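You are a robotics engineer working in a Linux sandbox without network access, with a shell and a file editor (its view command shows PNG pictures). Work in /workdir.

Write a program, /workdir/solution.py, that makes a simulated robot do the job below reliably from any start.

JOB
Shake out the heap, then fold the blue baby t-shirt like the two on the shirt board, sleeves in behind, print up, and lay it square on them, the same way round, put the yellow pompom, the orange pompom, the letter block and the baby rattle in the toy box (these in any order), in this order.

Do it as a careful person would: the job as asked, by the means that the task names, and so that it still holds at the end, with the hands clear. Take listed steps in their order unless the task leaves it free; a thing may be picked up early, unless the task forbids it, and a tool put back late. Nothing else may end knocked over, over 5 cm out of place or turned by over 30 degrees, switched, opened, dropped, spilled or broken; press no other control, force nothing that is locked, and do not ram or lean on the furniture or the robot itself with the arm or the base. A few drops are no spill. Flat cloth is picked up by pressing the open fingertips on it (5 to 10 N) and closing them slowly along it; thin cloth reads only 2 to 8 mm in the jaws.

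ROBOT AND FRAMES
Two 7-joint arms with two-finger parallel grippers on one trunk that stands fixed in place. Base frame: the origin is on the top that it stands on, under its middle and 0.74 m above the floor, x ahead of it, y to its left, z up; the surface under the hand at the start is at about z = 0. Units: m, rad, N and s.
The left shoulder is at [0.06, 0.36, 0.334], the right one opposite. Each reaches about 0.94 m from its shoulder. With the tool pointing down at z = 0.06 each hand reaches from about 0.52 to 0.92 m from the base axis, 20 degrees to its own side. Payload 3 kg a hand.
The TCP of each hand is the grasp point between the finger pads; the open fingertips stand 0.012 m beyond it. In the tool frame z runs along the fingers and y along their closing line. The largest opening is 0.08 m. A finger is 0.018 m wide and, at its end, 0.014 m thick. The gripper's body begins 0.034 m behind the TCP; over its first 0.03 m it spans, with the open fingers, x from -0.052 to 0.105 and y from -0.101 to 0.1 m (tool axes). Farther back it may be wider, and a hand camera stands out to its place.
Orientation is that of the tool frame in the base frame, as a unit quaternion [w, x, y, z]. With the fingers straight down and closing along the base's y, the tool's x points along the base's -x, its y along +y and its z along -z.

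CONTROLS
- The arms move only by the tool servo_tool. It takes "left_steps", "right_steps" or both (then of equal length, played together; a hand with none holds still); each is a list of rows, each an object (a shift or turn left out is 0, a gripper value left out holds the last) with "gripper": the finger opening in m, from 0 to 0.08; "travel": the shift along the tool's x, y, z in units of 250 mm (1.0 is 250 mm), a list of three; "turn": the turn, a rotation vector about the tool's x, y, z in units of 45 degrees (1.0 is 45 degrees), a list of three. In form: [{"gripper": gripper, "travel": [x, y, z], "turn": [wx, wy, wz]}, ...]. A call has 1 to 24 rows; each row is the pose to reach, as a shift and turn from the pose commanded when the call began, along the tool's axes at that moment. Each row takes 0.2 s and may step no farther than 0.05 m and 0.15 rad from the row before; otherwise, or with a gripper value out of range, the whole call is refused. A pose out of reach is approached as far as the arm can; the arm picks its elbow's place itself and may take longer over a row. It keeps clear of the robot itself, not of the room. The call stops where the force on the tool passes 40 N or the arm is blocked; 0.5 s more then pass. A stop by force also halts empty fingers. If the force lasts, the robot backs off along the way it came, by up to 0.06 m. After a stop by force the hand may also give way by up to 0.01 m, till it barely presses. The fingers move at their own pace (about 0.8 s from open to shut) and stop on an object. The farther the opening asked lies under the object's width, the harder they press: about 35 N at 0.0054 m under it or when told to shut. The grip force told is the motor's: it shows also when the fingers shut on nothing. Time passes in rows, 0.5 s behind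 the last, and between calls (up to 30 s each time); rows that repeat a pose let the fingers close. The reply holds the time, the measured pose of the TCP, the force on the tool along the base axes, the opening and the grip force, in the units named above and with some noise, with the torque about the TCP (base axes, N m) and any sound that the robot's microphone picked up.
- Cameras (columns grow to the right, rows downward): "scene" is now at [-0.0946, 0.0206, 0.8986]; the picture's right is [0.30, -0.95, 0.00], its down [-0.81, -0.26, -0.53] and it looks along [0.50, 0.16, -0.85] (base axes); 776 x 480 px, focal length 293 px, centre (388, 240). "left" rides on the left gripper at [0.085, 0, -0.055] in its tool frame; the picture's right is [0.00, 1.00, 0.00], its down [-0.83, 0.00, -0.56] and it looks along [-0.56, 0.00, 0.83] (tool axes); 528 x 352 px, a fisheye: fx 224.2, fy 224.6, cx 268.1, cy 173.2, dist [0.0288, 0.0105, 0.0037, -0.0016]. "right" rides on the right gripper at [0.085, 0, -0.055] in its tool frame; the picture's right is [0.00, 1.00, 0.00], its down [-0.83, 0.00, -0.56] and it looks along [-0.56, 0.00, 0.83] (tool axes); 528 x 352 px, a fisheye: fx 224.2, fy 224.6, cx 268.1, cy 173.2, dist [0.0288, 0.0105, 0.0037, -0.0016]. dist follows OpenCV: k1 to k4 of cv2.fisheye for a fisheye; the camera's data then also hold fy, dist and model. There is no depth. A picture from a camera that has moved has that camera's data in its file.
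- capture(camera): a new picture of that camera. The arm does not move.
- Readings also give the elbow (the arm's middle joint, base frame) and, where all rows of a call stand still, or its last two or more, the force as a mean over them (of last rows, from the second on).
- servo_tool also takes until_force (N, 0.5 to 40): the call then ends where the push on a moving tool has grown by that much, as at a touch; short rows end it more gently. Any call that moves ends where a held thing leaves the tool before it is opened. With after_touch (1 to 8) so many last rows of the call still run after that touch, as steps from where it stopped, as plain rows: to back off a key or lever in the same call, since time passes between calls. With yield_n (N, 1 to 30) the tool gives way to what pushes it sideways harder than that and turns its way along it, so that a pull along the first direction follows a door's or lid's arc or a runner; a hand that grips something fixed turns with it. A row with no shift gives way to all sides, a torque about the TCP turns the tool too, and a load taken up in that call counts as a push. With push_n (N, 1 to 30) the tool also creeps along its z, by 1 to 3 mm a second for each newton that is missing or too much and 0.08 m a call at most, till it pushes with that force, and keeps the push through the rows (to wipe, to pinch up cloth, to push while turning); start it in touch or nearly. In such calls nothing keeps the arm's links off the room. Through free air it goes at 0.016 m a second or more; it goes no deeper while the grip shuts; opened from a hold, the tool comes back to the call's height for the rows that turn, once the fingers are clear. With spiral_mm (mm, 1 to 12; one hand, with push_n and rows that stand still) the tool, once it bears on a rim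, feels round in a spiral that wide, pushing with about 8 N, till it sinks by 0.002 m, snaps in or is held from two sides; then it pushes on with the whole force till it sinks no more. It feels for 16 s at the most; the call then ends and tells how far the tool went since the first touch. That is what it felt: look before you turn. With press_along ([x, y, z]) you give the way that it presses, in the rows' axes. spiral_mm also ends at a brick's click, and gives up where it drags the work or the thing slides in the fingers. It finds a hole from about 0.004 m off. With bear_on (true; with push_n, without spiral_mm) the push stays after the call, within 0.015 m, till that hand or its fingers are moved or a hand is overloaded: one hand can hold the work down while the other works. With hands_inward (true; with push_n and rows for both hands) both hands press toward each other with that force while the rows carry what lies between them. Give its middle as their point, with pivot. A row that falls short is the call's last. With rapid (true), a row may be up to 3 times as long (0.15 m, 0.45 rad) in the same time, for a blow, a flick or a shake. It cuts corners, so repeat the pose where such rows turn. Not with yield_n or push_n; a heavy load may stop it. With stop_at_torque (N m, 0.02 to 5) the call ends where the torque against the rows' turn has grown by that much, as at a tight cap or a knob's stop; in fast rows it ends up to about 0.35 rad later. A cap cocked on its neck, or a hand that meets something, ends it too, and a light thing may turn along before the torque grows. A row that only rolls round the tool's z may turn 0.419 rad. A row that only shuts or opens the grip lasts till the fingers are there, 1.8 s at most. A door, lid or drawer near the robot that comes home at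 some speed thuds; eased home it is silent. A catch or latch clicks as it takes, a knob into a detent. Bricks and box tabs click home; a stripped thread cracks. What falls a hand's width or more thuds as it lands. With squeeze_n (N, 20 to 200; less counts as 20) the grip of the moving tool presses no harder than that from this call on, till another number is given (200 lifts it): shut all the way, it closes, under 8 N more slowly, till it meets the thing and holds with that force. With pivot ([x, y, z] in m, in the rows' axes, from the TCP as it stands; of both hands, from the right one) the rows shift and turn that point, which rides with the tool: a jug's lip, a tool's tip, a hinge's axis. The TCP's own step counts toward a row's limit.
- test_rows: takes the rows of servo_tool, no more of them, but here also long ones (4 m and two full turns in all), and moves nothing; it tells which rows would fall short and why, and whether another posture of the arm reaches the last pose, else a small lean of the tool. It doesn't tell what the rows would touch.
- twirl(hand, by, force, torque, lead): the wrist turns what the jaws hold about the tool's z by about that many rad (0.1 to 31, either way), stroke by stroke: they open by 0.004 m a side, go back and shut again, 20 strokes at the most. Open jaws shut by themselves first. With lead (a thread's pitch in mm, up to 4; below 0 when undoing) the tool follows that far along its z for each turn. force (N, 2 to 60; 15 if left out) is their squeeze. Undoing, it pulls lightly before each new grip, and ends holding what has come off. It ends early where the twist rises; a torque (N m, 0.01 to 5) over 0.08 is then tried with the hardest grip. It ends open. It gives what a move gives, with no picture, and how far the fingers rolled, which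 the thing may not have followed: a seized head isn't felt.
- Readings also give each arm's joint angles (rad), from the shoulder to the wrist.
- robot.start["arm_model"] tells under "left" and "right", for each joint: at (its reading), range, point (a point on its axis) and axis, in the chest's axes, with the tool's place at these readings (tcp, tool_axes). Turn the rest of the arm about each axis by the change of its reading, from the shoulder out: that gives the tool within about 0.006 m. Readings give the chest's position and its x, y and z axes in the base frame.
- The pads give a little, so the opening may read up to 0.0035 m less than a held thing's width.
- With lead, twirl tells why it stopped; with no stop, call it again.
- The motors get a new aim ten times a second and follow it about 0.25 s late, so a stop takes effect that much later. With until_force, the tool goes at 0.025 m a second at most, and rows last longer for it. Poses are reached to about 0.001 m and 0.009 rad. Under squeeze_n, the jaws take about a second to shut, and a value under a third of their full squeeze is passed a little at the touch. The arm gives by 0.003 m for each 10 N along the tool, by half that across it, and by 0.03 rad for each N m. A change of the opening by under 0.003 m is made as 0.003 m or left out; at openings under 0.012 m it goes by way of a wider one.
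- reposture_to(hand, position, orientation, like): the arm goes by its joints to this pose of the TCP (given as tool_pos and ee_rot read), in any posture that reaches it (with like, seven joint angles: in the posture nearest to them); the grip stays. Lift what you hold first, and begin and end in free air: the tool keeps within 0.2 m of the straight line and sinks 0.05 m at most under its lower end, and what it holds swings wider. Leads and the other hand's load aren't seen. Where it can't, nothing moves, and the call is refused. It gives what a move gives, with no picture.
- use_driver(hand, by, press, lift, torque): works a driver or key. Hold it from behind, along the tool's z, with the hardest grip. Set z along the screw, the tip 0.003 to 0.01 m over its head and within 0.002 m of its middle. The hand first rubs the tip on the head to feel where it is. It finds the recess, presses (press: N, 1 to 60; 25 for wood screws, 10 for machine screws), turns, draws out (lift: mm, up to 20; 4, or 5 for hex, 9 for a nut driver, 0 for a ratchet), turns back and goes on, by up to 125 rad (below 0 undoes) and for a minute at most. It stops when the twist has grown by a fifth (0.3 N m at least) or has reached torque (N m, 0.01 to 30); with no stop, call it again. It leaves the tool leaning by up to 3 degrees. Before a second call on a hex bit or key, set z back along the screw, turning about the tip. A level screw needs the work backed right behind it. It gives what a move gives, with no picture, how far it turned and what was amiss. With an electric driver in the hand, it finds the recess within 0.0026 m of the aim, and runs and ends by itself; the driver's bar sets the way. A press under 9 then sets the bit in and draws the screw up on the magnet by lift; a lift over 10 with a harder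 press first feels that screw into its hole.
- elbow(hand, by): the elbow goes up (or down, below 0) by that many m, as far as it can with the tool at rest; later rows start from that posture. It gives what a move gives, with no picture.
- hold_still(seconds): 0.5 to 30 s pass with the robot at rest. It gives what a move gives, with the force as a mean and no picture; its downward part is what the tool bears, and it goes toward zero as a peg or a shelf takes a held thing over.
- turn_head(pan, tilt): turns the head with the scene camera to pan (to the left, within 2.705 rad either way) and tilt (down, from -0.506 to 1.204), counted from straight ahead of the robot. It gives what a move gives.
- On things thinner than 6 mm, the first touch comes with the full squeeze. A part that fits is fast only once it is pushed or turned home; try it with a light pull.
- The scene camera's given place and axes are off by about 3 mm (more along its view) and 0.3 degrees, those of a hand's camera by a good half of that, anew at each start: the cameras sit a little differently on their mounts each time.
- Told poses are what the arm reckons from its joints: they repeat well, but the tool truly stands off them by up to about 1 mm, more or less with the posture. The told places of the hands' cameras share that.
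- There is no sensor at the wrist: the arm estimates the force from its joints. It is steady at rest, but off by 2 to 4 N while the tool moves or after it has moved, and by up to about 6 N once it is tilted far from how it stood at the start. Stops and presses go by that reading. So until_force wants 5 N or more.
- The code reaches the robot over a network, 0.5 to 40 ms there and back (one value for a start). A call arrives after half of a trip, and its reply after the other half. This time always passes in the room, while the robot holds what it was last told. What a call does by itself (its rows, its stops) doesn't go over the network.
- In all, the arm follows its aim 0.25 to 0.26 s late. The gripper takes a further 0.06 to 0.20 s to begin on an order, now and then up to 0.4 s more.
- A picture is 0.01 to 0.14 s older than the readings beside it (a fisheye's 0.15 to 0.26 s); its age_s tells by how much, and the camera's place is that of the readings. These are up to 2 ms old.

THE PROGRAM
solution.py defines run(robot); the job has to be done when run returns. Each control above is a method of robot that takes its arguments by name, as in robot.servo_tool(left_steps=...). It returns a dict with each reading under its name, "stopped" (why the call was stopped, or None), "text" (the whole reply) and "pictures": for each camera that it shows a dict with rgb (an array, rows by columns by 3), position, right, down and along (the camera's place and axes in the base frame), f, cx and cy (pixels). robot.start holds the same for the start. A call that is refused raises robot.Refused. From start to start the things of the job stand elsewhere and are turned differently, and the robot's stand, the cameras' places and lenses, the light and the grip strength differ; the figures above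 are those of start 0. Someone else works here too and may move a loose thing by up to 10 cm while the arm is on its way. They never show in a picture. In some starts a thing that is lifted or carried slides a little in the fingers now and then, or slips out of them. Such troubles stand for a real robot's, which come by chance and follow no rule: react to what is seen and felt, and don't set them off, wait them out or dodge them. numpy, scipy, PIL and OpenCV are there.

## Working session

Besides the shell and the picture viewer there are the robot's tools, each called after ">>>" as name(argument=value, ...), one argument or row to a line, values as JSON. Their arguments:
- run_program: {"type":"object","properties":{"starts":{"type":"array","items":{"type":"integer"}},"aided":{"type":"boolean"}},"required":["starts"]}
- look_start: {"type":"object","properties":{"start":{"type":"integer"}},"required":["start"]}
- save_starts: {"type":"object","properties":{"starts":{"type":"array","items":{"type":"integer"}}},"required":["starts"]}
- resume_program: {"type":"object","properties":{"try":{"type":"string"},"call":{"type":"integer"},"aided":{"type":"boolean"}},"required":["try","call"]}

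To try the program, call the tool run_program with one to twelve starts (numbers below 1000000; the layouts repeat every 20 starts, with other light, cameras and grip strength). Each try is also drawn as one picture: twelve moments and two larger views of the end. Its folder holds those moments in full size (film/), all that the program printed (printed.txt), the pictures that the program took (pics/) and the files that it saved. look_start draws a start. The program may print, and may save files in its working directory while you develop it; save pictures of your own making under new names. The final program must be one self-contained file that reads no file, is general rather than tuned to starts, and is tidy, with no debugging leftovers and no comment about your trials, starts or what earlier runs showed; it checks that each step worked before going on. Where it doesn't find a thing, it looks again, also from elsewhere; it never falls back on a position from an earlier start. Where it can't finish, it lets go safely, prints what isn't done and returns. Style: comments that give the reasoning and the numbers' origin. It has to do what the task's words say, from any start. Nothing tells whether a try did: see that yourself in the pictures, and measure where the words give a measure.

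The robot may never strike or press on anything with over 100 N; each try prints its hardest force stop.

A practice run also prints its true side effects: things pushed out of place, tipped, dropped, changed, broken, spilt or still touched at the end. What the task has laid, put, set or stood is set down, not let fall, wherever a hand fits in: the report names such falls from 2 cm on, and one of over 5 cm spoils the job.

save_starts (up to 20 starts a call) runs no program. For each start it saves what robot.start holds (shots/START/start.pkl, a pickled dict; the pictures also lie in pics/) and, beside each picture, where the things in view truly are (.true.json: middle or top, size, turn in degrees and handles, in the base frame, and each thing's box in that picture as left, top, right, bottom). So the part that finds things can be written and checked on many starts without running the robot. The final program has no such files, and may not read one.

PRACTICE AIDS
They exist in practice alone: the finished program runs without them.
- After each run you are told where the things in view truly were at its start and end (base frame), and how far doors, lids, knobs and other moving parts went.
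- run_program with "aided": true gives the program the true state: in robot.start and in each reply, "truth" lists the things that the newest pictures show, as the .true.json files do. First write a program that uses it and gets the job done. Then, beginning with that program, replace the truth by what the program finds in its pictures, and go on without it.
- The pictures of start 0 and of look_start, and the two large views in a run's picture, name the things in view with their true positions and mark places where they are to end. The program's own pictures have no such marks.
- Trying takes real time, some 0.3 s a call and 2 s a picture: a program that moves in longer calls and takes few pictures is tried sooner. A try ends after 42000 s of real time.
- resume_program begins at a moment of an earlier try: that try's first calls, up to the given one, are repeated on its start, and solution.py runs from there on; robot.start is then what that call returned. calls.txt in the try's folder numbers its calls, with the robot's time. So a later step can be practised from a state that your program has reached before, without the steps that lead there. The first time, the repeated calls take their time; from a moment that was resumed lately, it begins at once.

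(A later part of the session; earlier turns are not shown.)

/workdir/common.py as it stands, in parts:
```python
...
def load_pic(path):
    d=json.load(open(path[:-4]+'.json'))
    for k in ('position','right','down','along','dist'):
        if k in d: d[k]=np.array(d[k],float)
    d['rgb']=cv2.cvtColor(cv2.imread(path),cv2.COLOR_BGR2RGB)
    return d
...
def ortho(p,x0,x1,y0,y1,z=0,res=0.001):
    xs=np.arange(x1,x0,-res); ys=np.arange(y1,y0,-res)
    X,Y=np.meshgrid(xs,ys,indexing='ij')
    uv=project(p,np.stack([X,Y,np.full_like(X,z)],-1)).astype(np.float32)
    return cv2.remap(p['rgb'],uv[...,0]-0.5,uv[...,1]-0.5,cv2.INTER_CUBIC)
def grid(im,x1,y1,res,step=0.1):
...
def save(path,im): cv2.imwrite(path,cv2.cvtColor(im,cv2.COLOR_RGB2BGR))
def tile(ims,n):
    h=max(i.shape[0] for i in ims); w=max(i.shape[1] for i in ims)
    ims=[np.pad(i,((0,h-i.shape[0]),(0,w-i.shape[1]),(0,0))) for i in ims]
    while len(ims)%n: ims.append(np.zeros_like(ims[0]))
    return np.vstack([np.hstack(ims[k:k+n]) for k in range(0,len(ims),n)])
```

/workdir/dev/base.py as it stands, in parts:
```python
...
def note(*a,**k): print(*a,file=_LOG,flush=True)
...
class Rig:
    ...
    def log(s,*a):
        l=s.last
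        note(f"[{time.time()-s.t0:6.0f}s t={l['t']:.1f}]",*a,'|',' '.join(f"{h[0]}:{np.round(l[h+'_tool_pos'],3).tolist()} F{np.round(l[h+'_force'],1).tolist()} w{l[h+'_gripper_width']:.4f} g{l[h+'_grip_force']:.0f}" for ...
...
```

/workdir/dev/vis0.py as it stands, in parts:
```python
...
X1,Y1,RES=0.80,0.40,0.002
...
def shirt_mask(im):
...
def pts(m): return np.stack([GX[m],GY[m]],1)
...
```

```bash
cd /workdir; cat > lg.py <<'E'
import sys,re
for l in open(sys.argv[1]):
    l=l.rstrip()
    if 'truth' in l:
        m=re.search(r'own_corners": (\[\[.*?\]\]).*lies_open": ([\d.]+)',l)
        if '-t' in sys.argv and m: print('      ',m.group(1).replace(' ',''),m.group(2))
        continue
    l=re.sub(r' +',' ',l).replace(', ',',').replace('0.','.')
    print(l[:int(sys.argv[2]) if len(sys.argv)>2 else 170])
E
python3 lg.py runs/005_start3/log.txt 150; for s in 0 2 7 8 17; do echo; grep -E 'shut|stretch' runs/005_start$s/log.txt | python3 lg.py /dev/stdin 150; tail -3 runs/005_start$s/log.txt | head -1 | cut -c1-20; done; ls runs/005_start3/pics | grep png | tr '\n' ' '
python3 -c "
from common import *
import glob
ims=[]
for s in [0,2,3,7,8,17]:
    f=sorted(glob.glob(f'runs/005_start{s}/pics/*right.png'))[-1]
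    ims.append(grid(ortho(load_pic(f),0.1,0.68,-0.38,0.14,0.005,0.001),0.68,0.14,0.001))
save('/tmp/a.png',tile(ims,3))
"
```

```text
[ 15s t=5.1] view | l:[.419,-.065,.25] F[.9,1.0,-.9] w.0600 g0 r:[.42,-.448,.3] F[-1.5,-.6,2.5] w.0800 g0
grasp [ .43267064 -.1617457 ] [-.31137595 -.95028681]
[ 34s t=8.5] above | l:[.432,-.162,.05] F[.1,.4,-.1] w.0600 g0 r:[.42,-.448,.3] F[-1.5,-.6,2.4] w.0800 g0
[ 106s t=1.8] touch | l:[.433,-.161,.016] F[.2,-.3,.5] w.0600 g1 r:[.42,-.448,.3] F[-1.6,-.5,2.5] w.0800 g0 stopped in row 5 (left hand): the force on
[ 392s t=18.2] shut | l:[.433,-.162,.015] F[-.7,.5,7.4] w.0067 g13 r:[.42,-.448,.3] F[-1.6,-.5,2.4] w.0800 g0
[ 523s t=22.1] lifted | l:[.478,-.095,.496] F[.0,.3,-.5] w.0061 g11 r:[.42,-.448,.3] F[-1.5,-.7,2.5] w.0800 g0
[ 582s t=24.0] shaken | l:[.479,-.095,.497] F[-.1,.7,-.8] w.0061 g12 r:[.42,-.448,.3] F[-.9,-.9,1.3] w.0800 g0
[ 718s t=28.4] laid | l:[.159,-.094,.041] F[1.6,.1,-.9] w.0061 g11 r:[.42,-.448,.3] F[-1.0,-.8,1.2] w.0800 g0
[ 789s t=34.1] view | l:[.35,.299,.3] F[.8,-.5,-.7] w.0800 g0 r:[.164,-.06,.2] F[.4,-.7,1.9] w.0600 g0
grasp [ .35637179 -.18016161] [ .98141067 -.19191949]
[ 797s t=36.4] above | l:[.35,.299,.3] F[.8,-.8,-.8] w.0800 g0 r:[.356,-.182,.035] F[-.9,1.6,1.8] w.0600 g0
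[ 821s t=38.2] touch | l:[.35,.299,.3] F[1.1,-.5,-1.1] w.0800 g0 r:[.357,-.18,.013] F[-.5,.5,2.1] w.0600 g0 stopped in row 3 (right hand): the force o
[ 940s t=45.7] shut | l:[.35,.299,.3] F[1.0,-.5,-1.0] w.0800 g0 r:[.356,-.179,.013] F[-1.3,-.6,6.8] w.0029 g6
[ 990s t=49.1] lifted | l:[.35,.299,.3] F[.6,.4,-.1] w.0800 g0 r:[.271,-.095,.558] F[-.7,-2.2,1.5] w.0029 g6
[ 1022s t=51.1] shaken | l:[.35,.299,.3] F[.7,.2,-.9] w.0800 g0 r:[.271,-.095,.558] F[.0,.5,-.1] w.0030 g6
[ 1081s t=54.9] laid | l:[.35,.299,.3] F[1.4,.5,-.6] w.0800 g0 r:[.639,-.095,.05] F[-.3,-.3,2.5] w.0029 g6
[ 1133s t=58.2] view | l:[.353,-.128,.202] F[.8,.0,-.3] w.0600 g0 r:[.641,-.096,.05] F[.4,.3,1.1] w.0029 g6
grasp [ .29396009 -.13073715] [-.99800451 -.06314264]
[ 1160s t=6.0] above | l:[.293,-.131,.034] F[2.0,1.0,-.1] w.0600 g0 r:[.641,-.096,.05] F[.4,.3,1.2] w.0029 g6
[ 1190s t=61.8] touch | l:[.295,-.132,.012] F[1.6,1.6,.6] w.0598 g0 r:[.641,-.096,.05] F[.4,.3,1.2] w.0029 g6 stopped in row 3 (left hand): the force 
[ 1321s t=69.0] shut | l:[.294,-.131,.012] F[-.6,3.3,7.9] w.0037 g8 r:[.641,-.096,.05] F[.4,.2,1.1] w.0029 g6
apart .3499849425332467
[ 1375s t=72.3] both up | l:[.255,.054,.357] F[.5,1.0,-.9] w.0037 g8 r:[.585,.055,.36] F[.6,-1.7,.5] w.0029 g6
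[ 1425s t=75.6] stretched | l:[.185,.054,.357] F[2.1,1.5,-1.0] w.0037 g8 r:[.585,.055,.36] F[.2,-1.8,.5] w.0029 g6
[ 1475s t=79.4] shaken | l:[.192,.055,.357] F[.2,.3,-1.6] w.0037 g8 r:[.585,.055,.36] F[-.2,-1.1,2.4] w.0029 g6
[ 1520s t=82.7] laid | l:[.191,-.216,.034] F[2.4,.2,-1.3] w.0037 g8 r:[.585,-.216,.035] F[-.3,-.4,.3] w.0029 g6
[ 1553s t=88.0] view | l:[.349,.3,.3] F[1.2,-.5,-.7] w.0798 g0 r:[.449,-.146,.36] F[-.2,-.9,1.3] w.0800 g0

[ 420s t=18.9] shut | l:[.498,-.006,.019] F[.4,-.2,7.2] w.0076 g18 r:[.42,-.449,.3] F[.7,.1,.2] w.0802 g0
[ 918s t=42.0] shut | l:[.348,.299,.302] F[.1,.2,.8] w.0798 g0 r:[.452,-.16,.015] F[1.1,-.7,6.5] w.0027 g33
[ 1195s t=6.6] shut | l:[.292,-.051,.015] F[1.2,-1.4,6.4] w.0034 g35 r:[.638,-.108,.048] F[-.9,-1.0,.6] w.0027 g33
[ 1297s t=66.2] stretched | l:[.186,.042,.359] F[2.4,-.6,.2] w.0034 g35 r:[.585,.042,.36] F[-2.0,.6,.1] w.0027 g33
[  1427s t=77.4] vie

[ 198s t=12.5] shut | l:[.336,-.016,.015] F[.5,-.2,7.3] w.0036 g37 r:[.419,-.45,.3] F[2.1,-.2,.8] w.0799 g0
[ 684s t=33.3] shut | l:[.348,.301,.3] F[-.1,-.1,.3] w.0794 g0 r:[.478,-.07,.014] F[.6,-.8,7.6] w.0034 g37
[ 1057s t=52.5] shut | l:[.291,-.065,.015] F[.5,.3,7.4] w.0036 g36 r:[.641,-.027,.05] F[1.4,.6,-1.3] w.0034 g37
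[ 1175s t=58.9] stretched | l:[.184,.124,.359] F[5.0,.5,-1.2] w.0036 g36 r:[.584,.126,.359] F[-1.5,-.3,-.2] w.0034 g37 stopped in row 8 (left hand): t
[  1301s t=69.5] vie

[ 236s t=13.5] shut | l:[.518,-.039,.014] F[2.2,.0,6.5] w.0065 g15 r:[.42,-.449,.3] F[1.2,-1.4,-.2] w.0799 g0
[ 875s t=42.0] shut | l:[.35,.3,.3] F[.9,-1.9,.3] w.0797 g0 r:[.442,-.035,.012] F[-1.4,-1.7,5.5] w.0043 g8
[ 1215s t=6.4] shut | l:[.302,-.137,.014] F[1.1,1.0,1.0] w.0041 g25 r:[.64,-.118,.05] F[1.1,-.2,-.4] w.0043 g8
[ 1351s t=66.9] stretched | l:[.189,.034,.358] F[3.5,-1.4,-1.3] w.0041 g25 r:[.58,.033,.36] F[.5,-.9,-3.3] w.0043 g8
[  1501s t=78.2] vie

[ 254s t=14.4] shut | l:[.432,-.067,.016] F[-1.7,.2,6.7] w.0044 g28 r:[.42,-.45,.3] F[.5,1.8,.6] w.0800 g0
[ 912s t=39.8] shut | l:[.349,.303,.298] F[.6,1.5,2.3] w.0797 g0 r:[.351,-.116,.016] F[-.5,-.2,6.2] w.0041 g8
[ 1301s t=63.8] shut | l:[.303,-.013,.015] F[1.3,4.0,7.2] w.0042 g6 r:[.638,-.043,.048] F[.3,.6,.2] w.0037 g7
[ 1382s t=69.8] stretched | l:[.191,.109,.358] F[2.8,.6,3.2] w.0041 g6 r:[.579,.109,.36] F[-2.4,1.9,.2] w.0037 g7
[  1487s t=81.2] vie

[ 204s t=13.3] shut | l:[.39,-.07,.015] F[-.9,1.1,7.8] w.0051 g25 r:[.421,-.449,.3] F[-.7,.1,-1.3] w.0800 g0
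[ 683s t=35.6] shut | l:[.352,.301,.298] F[-1.7,.6,-.6] w.0800 g0 r:[.484,-.179,.014] F[-.2,-.9,5.6] w.0039 g35
[ 1104s t=55.4] shut | l:[.278,-.144,.015] F[1.0,.0,7.3] w.0051 g21 r:[.64,-.116,.049] F[-1.0,-1.1,-.8] w.0039 g35
[ 1235s t=61.8] stretched | l:[.183,.034,.358] F[2.8,.2,.5] w.0051 g22 r:[.59,.035,.359] F[-5.6,-1.2,-.4] w.0039 g35 stopped in row 8 (left hand): the
[  1374s t=71.8] vie
000_left.png 000_right.png 000_scene.png 002_scene.png 004_left.png 008_left.png 011_left.png 013_scene.png 015_scene.png 016_right.png 018_scene.png 022_scene.png 023_right.png 026_right.png 029_right.png 031_scene.png 033_scene.png 034_left.png 036_scene.png 038_left.png 042_left.png 045_left.png 047_scene.png 052_scene.png 054_scene.png 058_right.png 059_scene.png 
```

View /tmp/a.png

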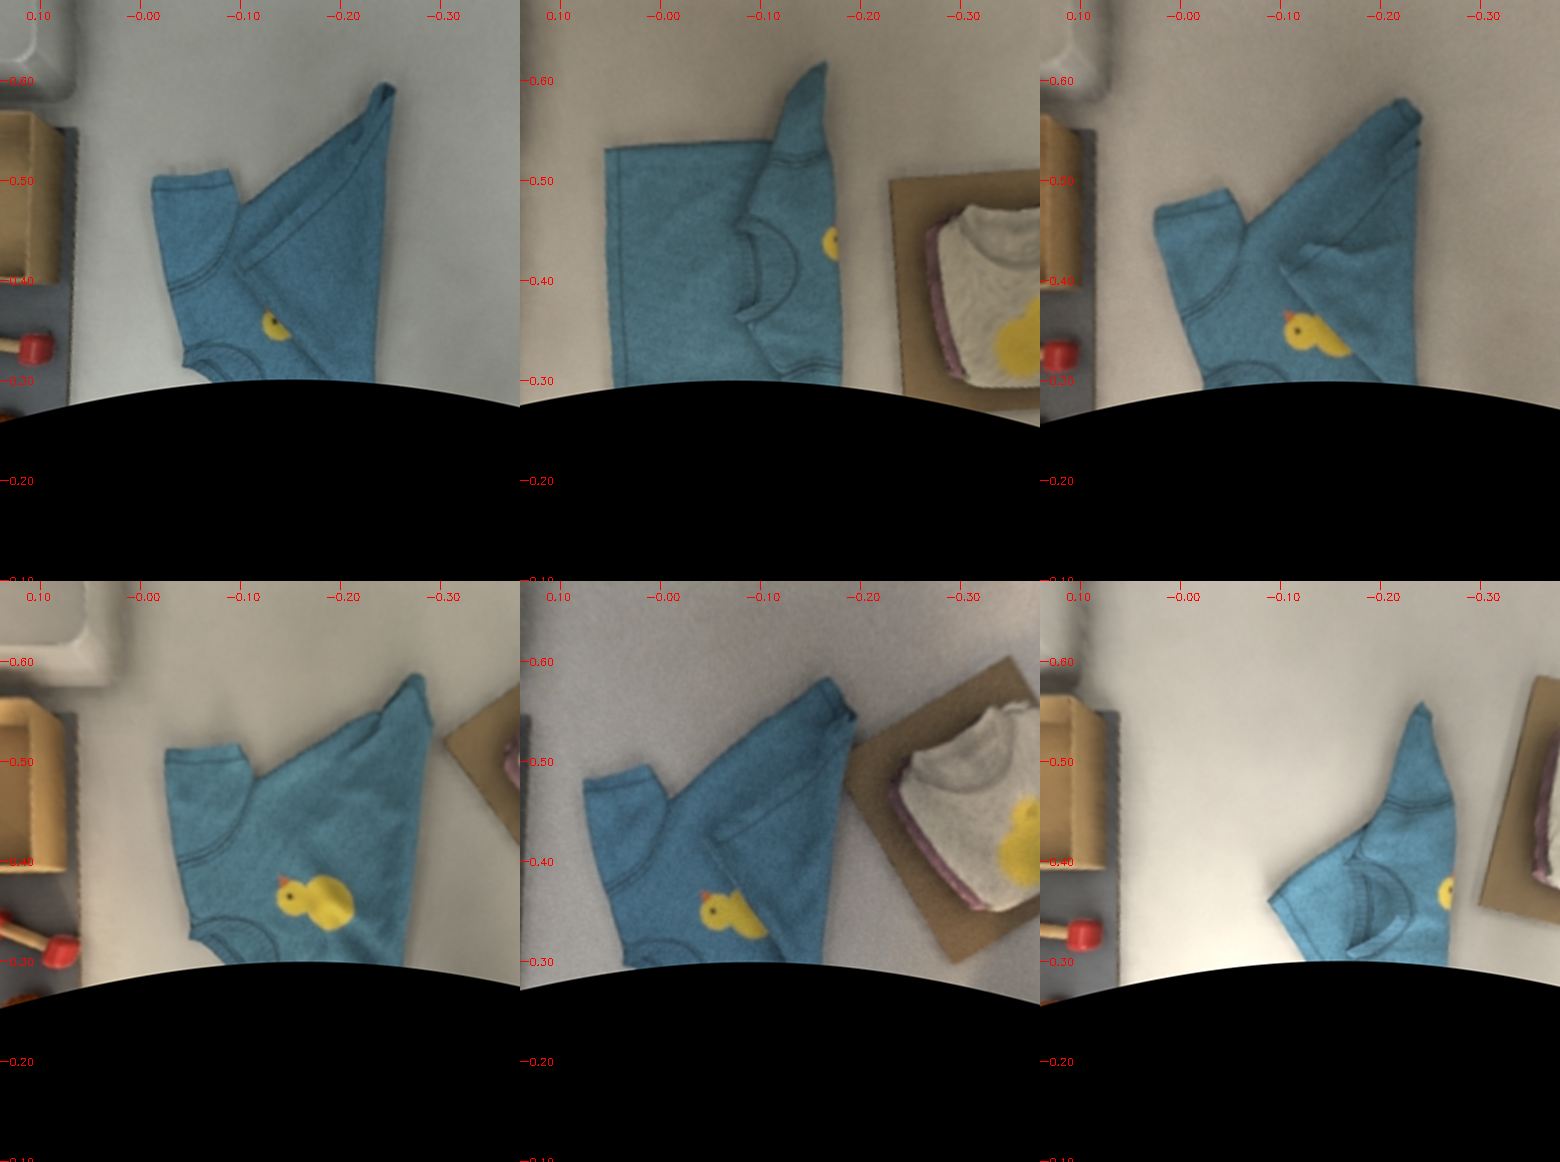

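```bash
cd /workdir; python3 -c "
from common import *
import glob
ims=[]
for s in [0,2,3,7,8,17]:
    fs=sorted(glob.glob(f'runs/005_start{s}/pics/*scene.png'))
    for k in (5,8,-1):
        ims.append(grid(ortho(load_pic(fs[k]),0.08,0.72,-0.36,0.16,0.005,0.0018),0.72,0.16,0.0018))
save('/tmp/a.png',tile(ims,6))
R='runs/005_start3/pics/'
ims=[cv2.resize(load_pic(R+n+'.png')['rgb'],(480,310),interpolation=cv2.INTER_AREA) for n in '008_left 011_left 015_scene 016_right 026_right 029_right 033_scene 034_left 042_left 045_left 052_scene 054_scene'.split()]
save('/tmp/b.png',tile(ims,4))
"; sed -n '7,9p;20,22p' runs/005_start3/calls.txt;  sed -n '7,9p' runs/005_start2/calls.txt
```

```text
7 10.8 s capture
8 18.2 s servo_tool
9 18.2 s capture
20 34.2 s capture
21 36.4 s servo_tool
22 38.2 s servo_tool
7 9.6 s capture
8 12.5 s servo_tool
9 12.5 s capture
```

View /tmp/a.png

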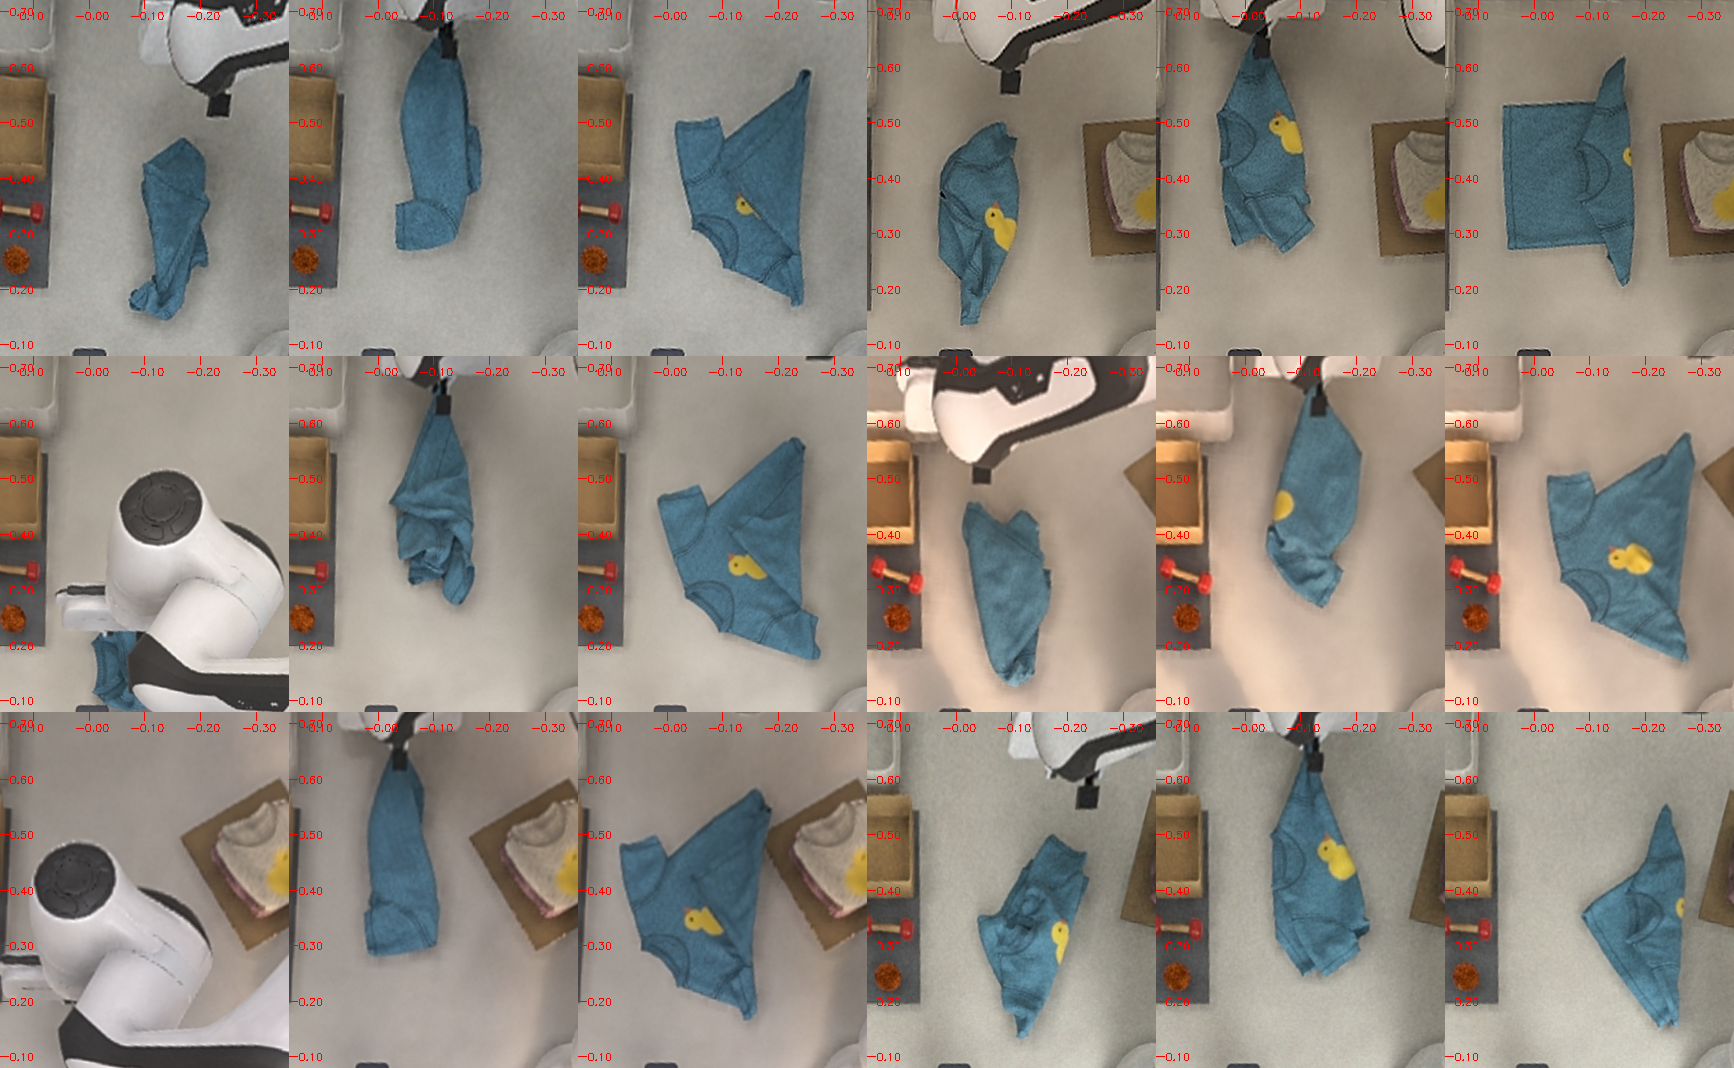

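View /tmp/b.png

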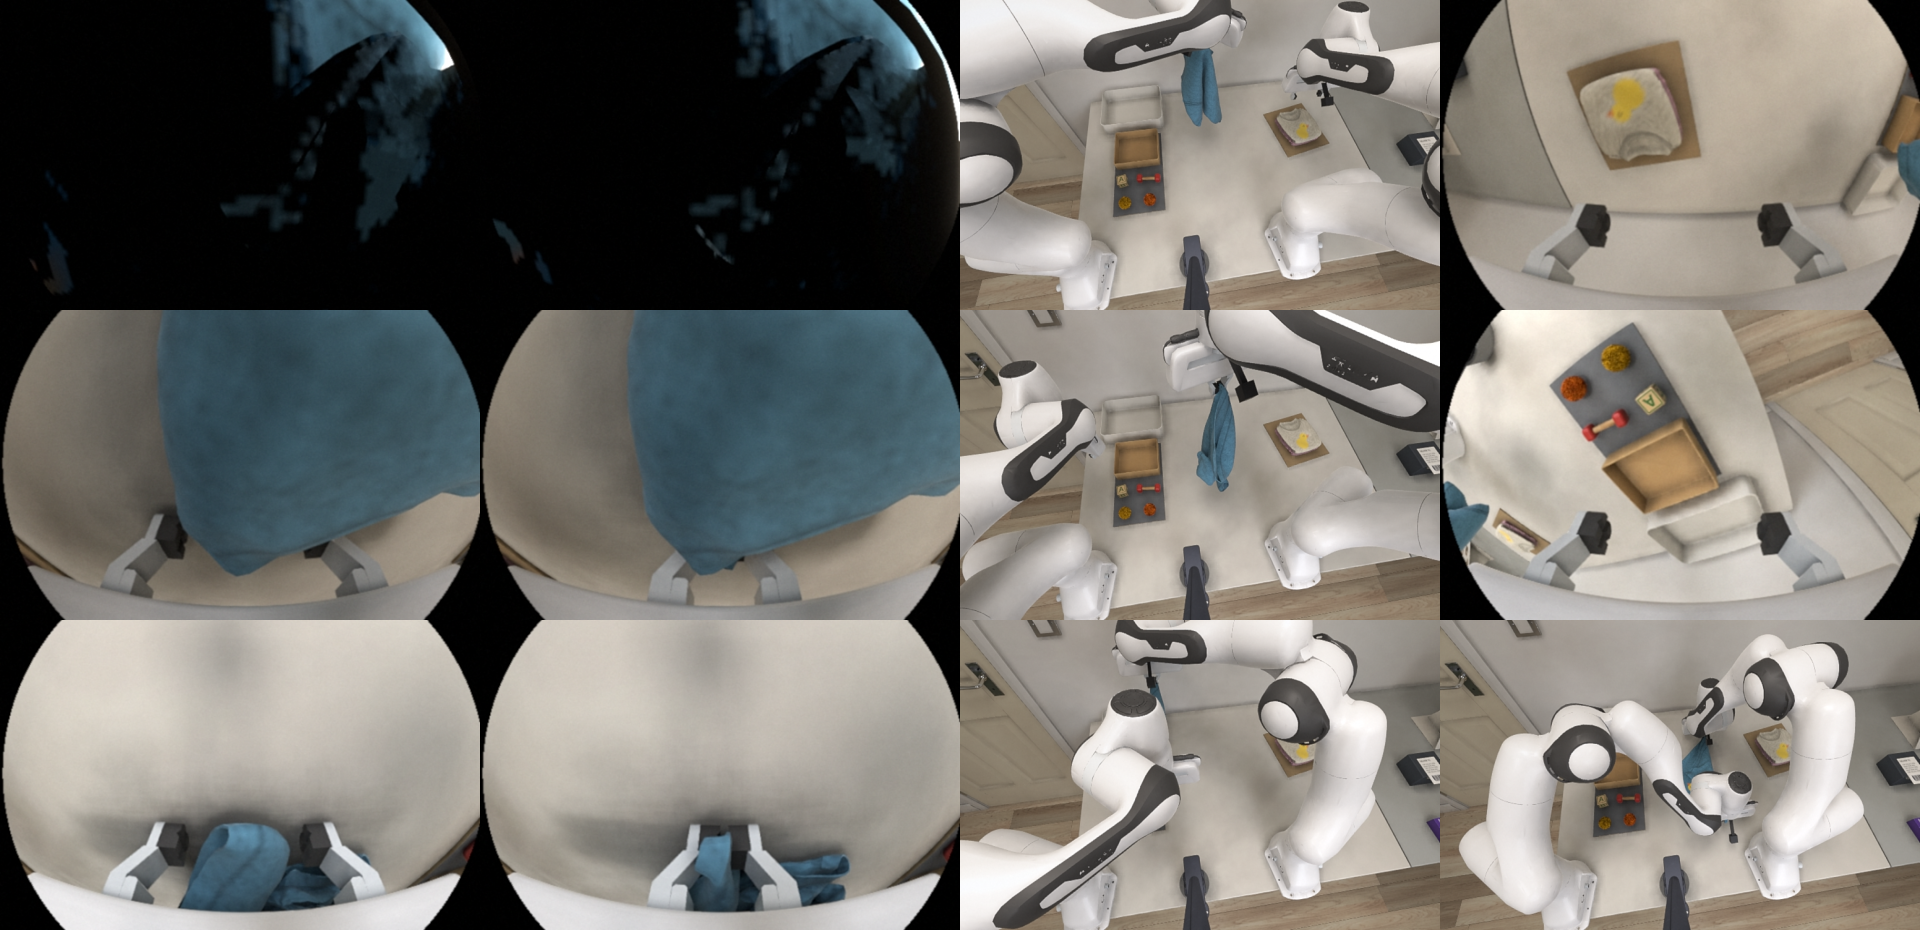

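```bash
cd /workdir; grep -h top_z runs/005_start*/log.txt | awk 'NR%24==0' | head -0; for s in 0 2 3 7 8 17; do tail -1 runs/005_start$s/log.txt | grep -o '"top_z.*'; done; cat > solution.py <<'E'
import time
def run(robot):
    t=time.time(); robot.hold_still(seconds=8); open('t.txt','w').write(f'{t} {time.time()}\n')
E
```

```text
"top_z": 0.024}
"top_z": 0.027}
"top_z": 0.028}
"top_z": 0.022}
"top_z": 0.023}
"top_z": 0.038}
```

>>> resume_program(
  try="003_start2",
  call=2,
)

```text
start 2: the program ran to its end; ended at 12 s after 1 calls; force stops 0; side effects: none; picture: runs/006_start2/film.png
truly, at the start (base frame, m): blue baby t-shirt middle [0.416, 0.024, 0.034], its own corners (two of the hem, then the upper outer ends) [[0.455, -0.024, 0.002], [0.44, 0.005, 0.002], [0.467, 0.103, 0.006], [0.326, -0.014, 0.001]], the middle of its top edge [0.373, 0.103, 0.007], 23% lying open; pompom middle [0.204, 0.305, 0.028], turned -90.0 degrees; toy box top [0.429, 0.255, 0.01], turned -90.0 degrees; pompom middle [0.204, 0.21, 0.028], turned -90.0 degrees; letter block middle [0.294, 0.317, 0.024], turned -82.0 degrees; baby rattle middle [0.278, 0.227, 0.021], turned 83.0 degrees; sewing tub middle [0.629, 0.28, 0.035], turned -90.0 degrees; toy board middle [0.339, 0.255, 0.003], turned -90.0 degrees; toy box middle [0.429, 0.255, 0.031], turned -90.0 degrees; light switch rocker middle [0.735, 0.5, 0.453], turned to 7.0 degrees (shut -7.0, open 7.0)
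truly, at the end (base frame, m): blue baby t-shirt middle [0.416, 0.024, 0.034], its own corners (two of the hem, then the upper outer ends) [[0.455, -0.024, 0.002], [0.44, 0.005, 0.002], [0.467, 0.103, 0.006], [0.326, -0.014, 0.001]], the middle of its top edge [0.373, 0.103, 0.007], 23% lying open; pompom middle [0.204, 0.305, 0.028], turned -90.0 degrees; toy box top [0.429, 0.255, 0.01], turned -90.0 degrees; pompom middle [0.204, 0.21, 0.028], turned -90.0 degrees; letter block middle [0.294, 0.317, 0.024], turned -82.0 degrees; baby rattle middle [0.278, 0.227, 0.021], turned 83.0 degrees; toy board middle [0.339, 0.255, 0.003], turned -90.0 degrees; toy box middle [0.429, 0.255, 0.031], turned -90.0 degrees; sewing tub middle [0.629, 0.28, 0.035], turned -90.0 degrees; light switch rocker middle [0.735, 0.5, 0.453], turned to 7.0 degrees (shut -7.0, open 7.0)
truly, parts that move: light switch rocker turns from -7 (shut) to 7 (open) degrees: 7 at the start, 7 to 7 on the way, 7 at the end
```

>>> resume_program(
  try="003_start3",
  call=2,
)

```text
start 3: the program ran to its end; ended at 12 s after 1 calls; force stops 0; side effects: none; picture: runs/007_start3/film.png
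truly, at the start (base frame, m): blue baby t-shirt middle [0.446, -0.085, 0.03], its own corners (two of the hem, then the upper outer ends) [[0.431, -0.057, 0.001], [0.494, -0.032, 0.002], [0.523, -0.051, 0.001], [0.384, -0.138, 0.002]], the middle of its top edge [0.482, -0.073, 0.034], 22% lying open; pompom middle [0.243, 0.236, 0.028], turned -91.0 degrees; toy box top [0.467, 0.184, 0.01], turned -91.0 degrees; pompom middle [0.242, 0.141, 0.028], turned -91.0 degrees; letter block middle [0.333, 0.248, 0.024], turned -83.0 degrees; baby rattle middle [0.332, 0.144, 0.021], turned -97.0 degrees; toy box middle [0.467, 0.184, 0.031], turned -91.0 degrees; sewing tub middle [0.677, 0.201, 0.035], turned -90.0 degrees; toy board middle [0.377, 0.185, 0.003], turned -91.0 degrees; light switch rocker middle [0.785, 0.4, 0.453], turned to 7.0 degrees (shut -7.0, open 7.0)
truly, at the end (base frame, m): blue baby t-shirt middle [0.446, -0.085, 0.03], its own corners (two of the hem, then the upper outer ends) [[0.431, -0.057, 0.001], [0.494, -0.032, 0.002], [0.523, -0.051, 0.001], [0.384, -0.138, 0.002]], the middle of its top edge [0.482, -0.073, 0.034], 22% lying open; pompom middle [0.243, 0.236, 0.028], turned -91.0 degrees; toy box top [0.467, 0.184, 0.01], turned -91.0 degrees; pompom middle [0.242, 0.141, 0.028], turned -91.0 degrees; letter block middle [0.333, 0.248, 0.024], turned -83.0 degrees; baby rattle middle [0.332, 0.144, 0.021], turned -97.0 degrees; toy board middle [0.377, 0.185, 0.003], turned -91.0 degrees; toy box middle [0.467, 0.184, 0.031], turned -91.0 degrees; sewing tub middle [0.677, 0.201, 0.035], turned -90.0 degrees
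truly, parts that move: light switch rocker turns from -7 (shut) to 7 (open) degrees: 7 at the start, 7 to 7 on the way, 7 at the end
```

```bash
cd /workdir; ls runs | tail -3; cat runs/*/t.txt
```

```text
005_start8
006_start2
007_start3
1798493697.3598785 1798493710.8131614
1798493758.3461704 1798493771.1925423
```

```bash
cd /workdir
cat > dev/fit.py <<'E'
from scipy.optimize import least_squares
from scipy.ndimage import map_coordinates
# shirt frame: a along the shirt from hem (0) to collar, b across
HALF=np.array([(0,0),(0,0.128),(0.192,0.130),(0.181,0.180),(0.249,0.215),(0.304,0.117),(0.341,0.048),(0.331,0.028),(0.328,0)])
OUTLINE=np.vstack([HALF,HALF[-2:0:-1]*[1,-1]])
MIDDLE=np.array([0.17,0.]); DUCK=np.array([0.215,0.])
def resample(poly,step):
    q=np.vstack([poly,poly[:1]]); s=np.r_[0,np.cumsum(np.linalg.norm(np.diff(q,axis=0),axis=1))]
    t=np.arange(0,s[-1],step)
    return np.stack([np.interp(t,s,q[:,0]),np.interp(t,s,q[:,1])],1)
class Field:
    """signed distance to a mask, negative inside"""
    def __init__(s,mask,origin,step):
        m=mask.astype(np.uint8); s.origin=np.array(origin); s.step=step
        d=cv2.distanceTransform(1-m,cv2.DIST_L2,5)-cv2.distanceTransform(m,cv2.DIST_L2,5)
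        s.d=(d-0.5*np.sign(d))*abs(step)
    def __call__(s,P):
        ij=(P-s.origin)/s.step
        return map_coordinates(s.d,[ij[...,0],ij[...,1]],order=1,mode='nearest')
    def rough(s,P):
        ij=((P-s.origin.astype(np.float32))*np.float32(1/s.step)+np.float32(0.5)).astype(np.int32)
        return s.d[np.clip(ij[...,0],0,s.d.shape[0]-1),np.clip(ij[...,1],0,s.d.shape[1]-1)]
def poly_field(poly):
    m=np.zeros((600,600),np.uint8); o=np.array([-0.13,-0.3])
    cv2.fillPoly(m,[np.round((poly-o)[:,::-1]/0.001*16).astype(np.int32)],1,shift=4)
    return Field(m,o,0.001)
PATTERN=poly_field(OUTLINE)
def unit(a): return np.stack([np.cos(a),np.sin(a)],-1)
def turn2(P,a):
    c,s=np.cos(a),np.sin(a)
    return np.stack([c*P[...,0]-s*P[...,1],s*P[...,0]+c*P[...,1]],-1)
def contour(mask,step):
    cs,_=cv2.findContours(mask.astype(np.uint8),cv2.RETR_EXTERNAL,cv2.CHAIN_APPROX_NONE)
    c=max(cs,key=len)[:,0]
    return resample(np.stack([X1-RES*c[:,1],Y1-RES*c[:,0]],1),step)
class Lie:
    """pattern at (x,y,heading), whatever lies past the crease (normal angle, offset) is turned back"""
    def __init__(s,v):
        s.v=np.array(v,float); s.at=s.v[:2]; s.heading=s.v[2]; s.folded=len(v)>3
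        s.n,s.off=(unit(s.v[3]),s.v[4]) if s.folded else (np.array([1.,0]),9.)
    def past(s,P): return P@s.n-s.off
    def mirror(s,P): return P-2*s.past(P)[...,None]*s.n
    def open(s,Q): return s.at+turn2(np.asarray(Q,float)-MIDDLE,s.heading)
    def place(s,Q):
        P=s.open(Q); return P-2*np.maximum(s.past(P),0)[...,None]*s.n
    def own(s,P): return turn2(P-s.at,-s.heading)+MIDDLE
    def outside(s,P):
        d=PATTERN(s.own(P))
        return np.maximum(np.minimum(d,PATTERN(s.own(s.mirror(P)))),s.past(P)) if s.folded else d
def fit_lie(mask,duck,flat_only=False):
    seen=Field(mask,(X1,Y1),-RES); rim=contour(mask,0.008); edge=resample(OUTLINE,0.012); centre=pts(mask).mean(0)
    duck=duck[::max(1,len(duck)//8)]
    def misses(v):
        l=Lie(v); r=[l.outside(rim),np.maximum(seen(l.place(edge)),0)]
        if len(duck):
            d=np.minimum(*(np.linalg.norm(l.own(P)-DUCK,axis=1) for P in (duck,l.mirror(duck))))
            r.append(np.maximum(d-0.05,0))
        return np.concatenate(r)
    def polish(v):
        r=least_squares(misses,v,loss='cauchy',f_scale=0.004,x_scale=[.01,.01,.05,.05,.01][:len(v)],diff_step=None,max_nfev=25)
        l=Lie(r.x); l.cost=float(np.sqrt(np.mean(np.minimum(np.abs(r.fun),0.02)**2))); return l
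    angles=np.radians(np.arange(0,360,7.5))
    seeds=[(*centre,a) for a in angles]
    seeds.sort(key=lambda v:np.minimum(np.abs(misses(v)),0.03).mean())
    flat=min((polish(v) for v in seeds[:3]),key=lambda l:l.cost)
    if flat_only: return flat,flat
    hull=cv2.approxPolyDP(cv2.convexHull(rim.astype(np.float32)),0.008,True)[:,0]
    sides=sorted(zip(hull,np.roll(hull,-1,0)),key=lambda e:-np.linalg.norm(e[0]-e[1]))[:4]
    found=[]
    for a,b in sides:
        t=(b-a)/np.linalg.norm(b-a); n=np.array([t[1],-t[0]]); n*=np.sign((a-centre)@n); off=float(a@n)
        if np.mean(seen(np.linspace(a,b,20))<0.01)<0.7: continue
        R=rim[rim@n<off-0.012][::3]; R=np.stack([R,R-2*(R@n-off)[:,None]*n]).astype(np.float32)
        foot=centre+(off-centre@n)*n
        C=np.array([foot+i*t-j*n for i in np.arange(-.09,.091,.015) for j in np.arange(0,.166,.015)],np.float32)
        best=[]
        for h in angles:
            E=C[:,None]+turn2(edge[::3]-MIDDLE,h).astype(np.float32); E=E-2*np.maximum(E@n-off,0)[...,None]*n
            own=(turn2(R,-h)[None]-(turn2(C,-h)-MIDDLE)[:,None,None]).astype(np.float32)
            c=np.clip(seen.rough(E),0,0.03).mean(1)+np.minimum(np.abs(PATTERN.rough(own).min(1)),0.03).mean(1)
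            best.append((c.min(),(*C[c.argmin()],h,np.arctan2(n[1],n[0]),off)))
        found+=[b for k,b in enumerate(best) if b[0]<=min(best[k-1][0],best[(k+1)%len(best)][0])]
    found.sort(key=lambda b:b[0])
    fits=sorted([polish(v) for _,v in found[:6]]+[flat],key=lambda l:l.cost)
    return flat,fits
def duck_points(im,mask):
    f=im.astype(np.float32)+4
    return pts(mask&(f[...,0]>1.6*f[...,2])&(f[...,1]>1.4*f[...,2]))
E
cat > t_fit.py <<'E'
import os,glob,sys; os.chdir('/tmp')
for f in ('base','vis0','fit'): exec(open(f'/workdir/dev/{f}.py').read())
sys.path.insert(0,'/workdir'); import common as C
ims=[]
for s in [0,2,3,7,8,17]:
    f=sorted(glob.glob(f'/workdir/runs/005_start{s}/pics/*scene.png'))[-1]
    im=ortho(C.load_pic(f),0.004); m=shirt_mask(im); t=time.time()
    flat,fits=fit_lie(m,duck_points(im,m)); print(s,round(time.time()-t,2),round(flat.cost,4),[(round(l.cost,4),int(np.degrees(l.heading))%360) for l in fits])
    im=cv2.resize(im,None,fx=2,fy=2,interpolation=cv2.INTER_CUBIC); l=fits[0]
    P=l.place(resample(OUTLINE,0.004))
    for x,y in P: cv2.circle(im,(int((Y1-y)/RES*2+1),int((X1-x)/RES*2+1)),1,(255,0,0),-1)
    ims.append(im[150:680,280:730])
C.save('/tmp/a.png',C.tile(ims,3))
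E
python3 t_fit.py
```

```text
0 0.41 0.0155 [(0.0043, 224), (0.0043, 130), (0.0095, 277), (0.0106, 327), (0.0111, 347), (0.0112, 8), (0.0155, 55)]
2 0.32 0.0157 [(0.0063, 272), (0.01, 62), (0.0103, 124), (0.0103, 124), (0.0117, 201), (0.0119, 271), (0.0157, 273)]
3 0.34 0.0149 [(0.011, 168), (0.0111, 133), (0.0118, 26), (0.0119, 181), (0.0121, 291), (0.0123, 314), (0.0149, 198)]
7 0.45 0.0147 [(0.0117, 171), (0.0117, 126), (0.0119, 284), (0.012, 17), (0.0121, 255), (0.0127, 305), (0.0147, 190)]
8 0.47 0.015 [(0.0114, 172), (0.0115, 241), (0.0116, 87), (0.0118, 263), (0.0118, 294), (0.0119, 17), (0.015, 48)]
17 0.34 0.0164 [(0.0106, 239), (0.0106, 153), (0.0124, 156), (0.0124, 259), (0.013, 14), (0.0131, 96), (0.0164, 79)]
```

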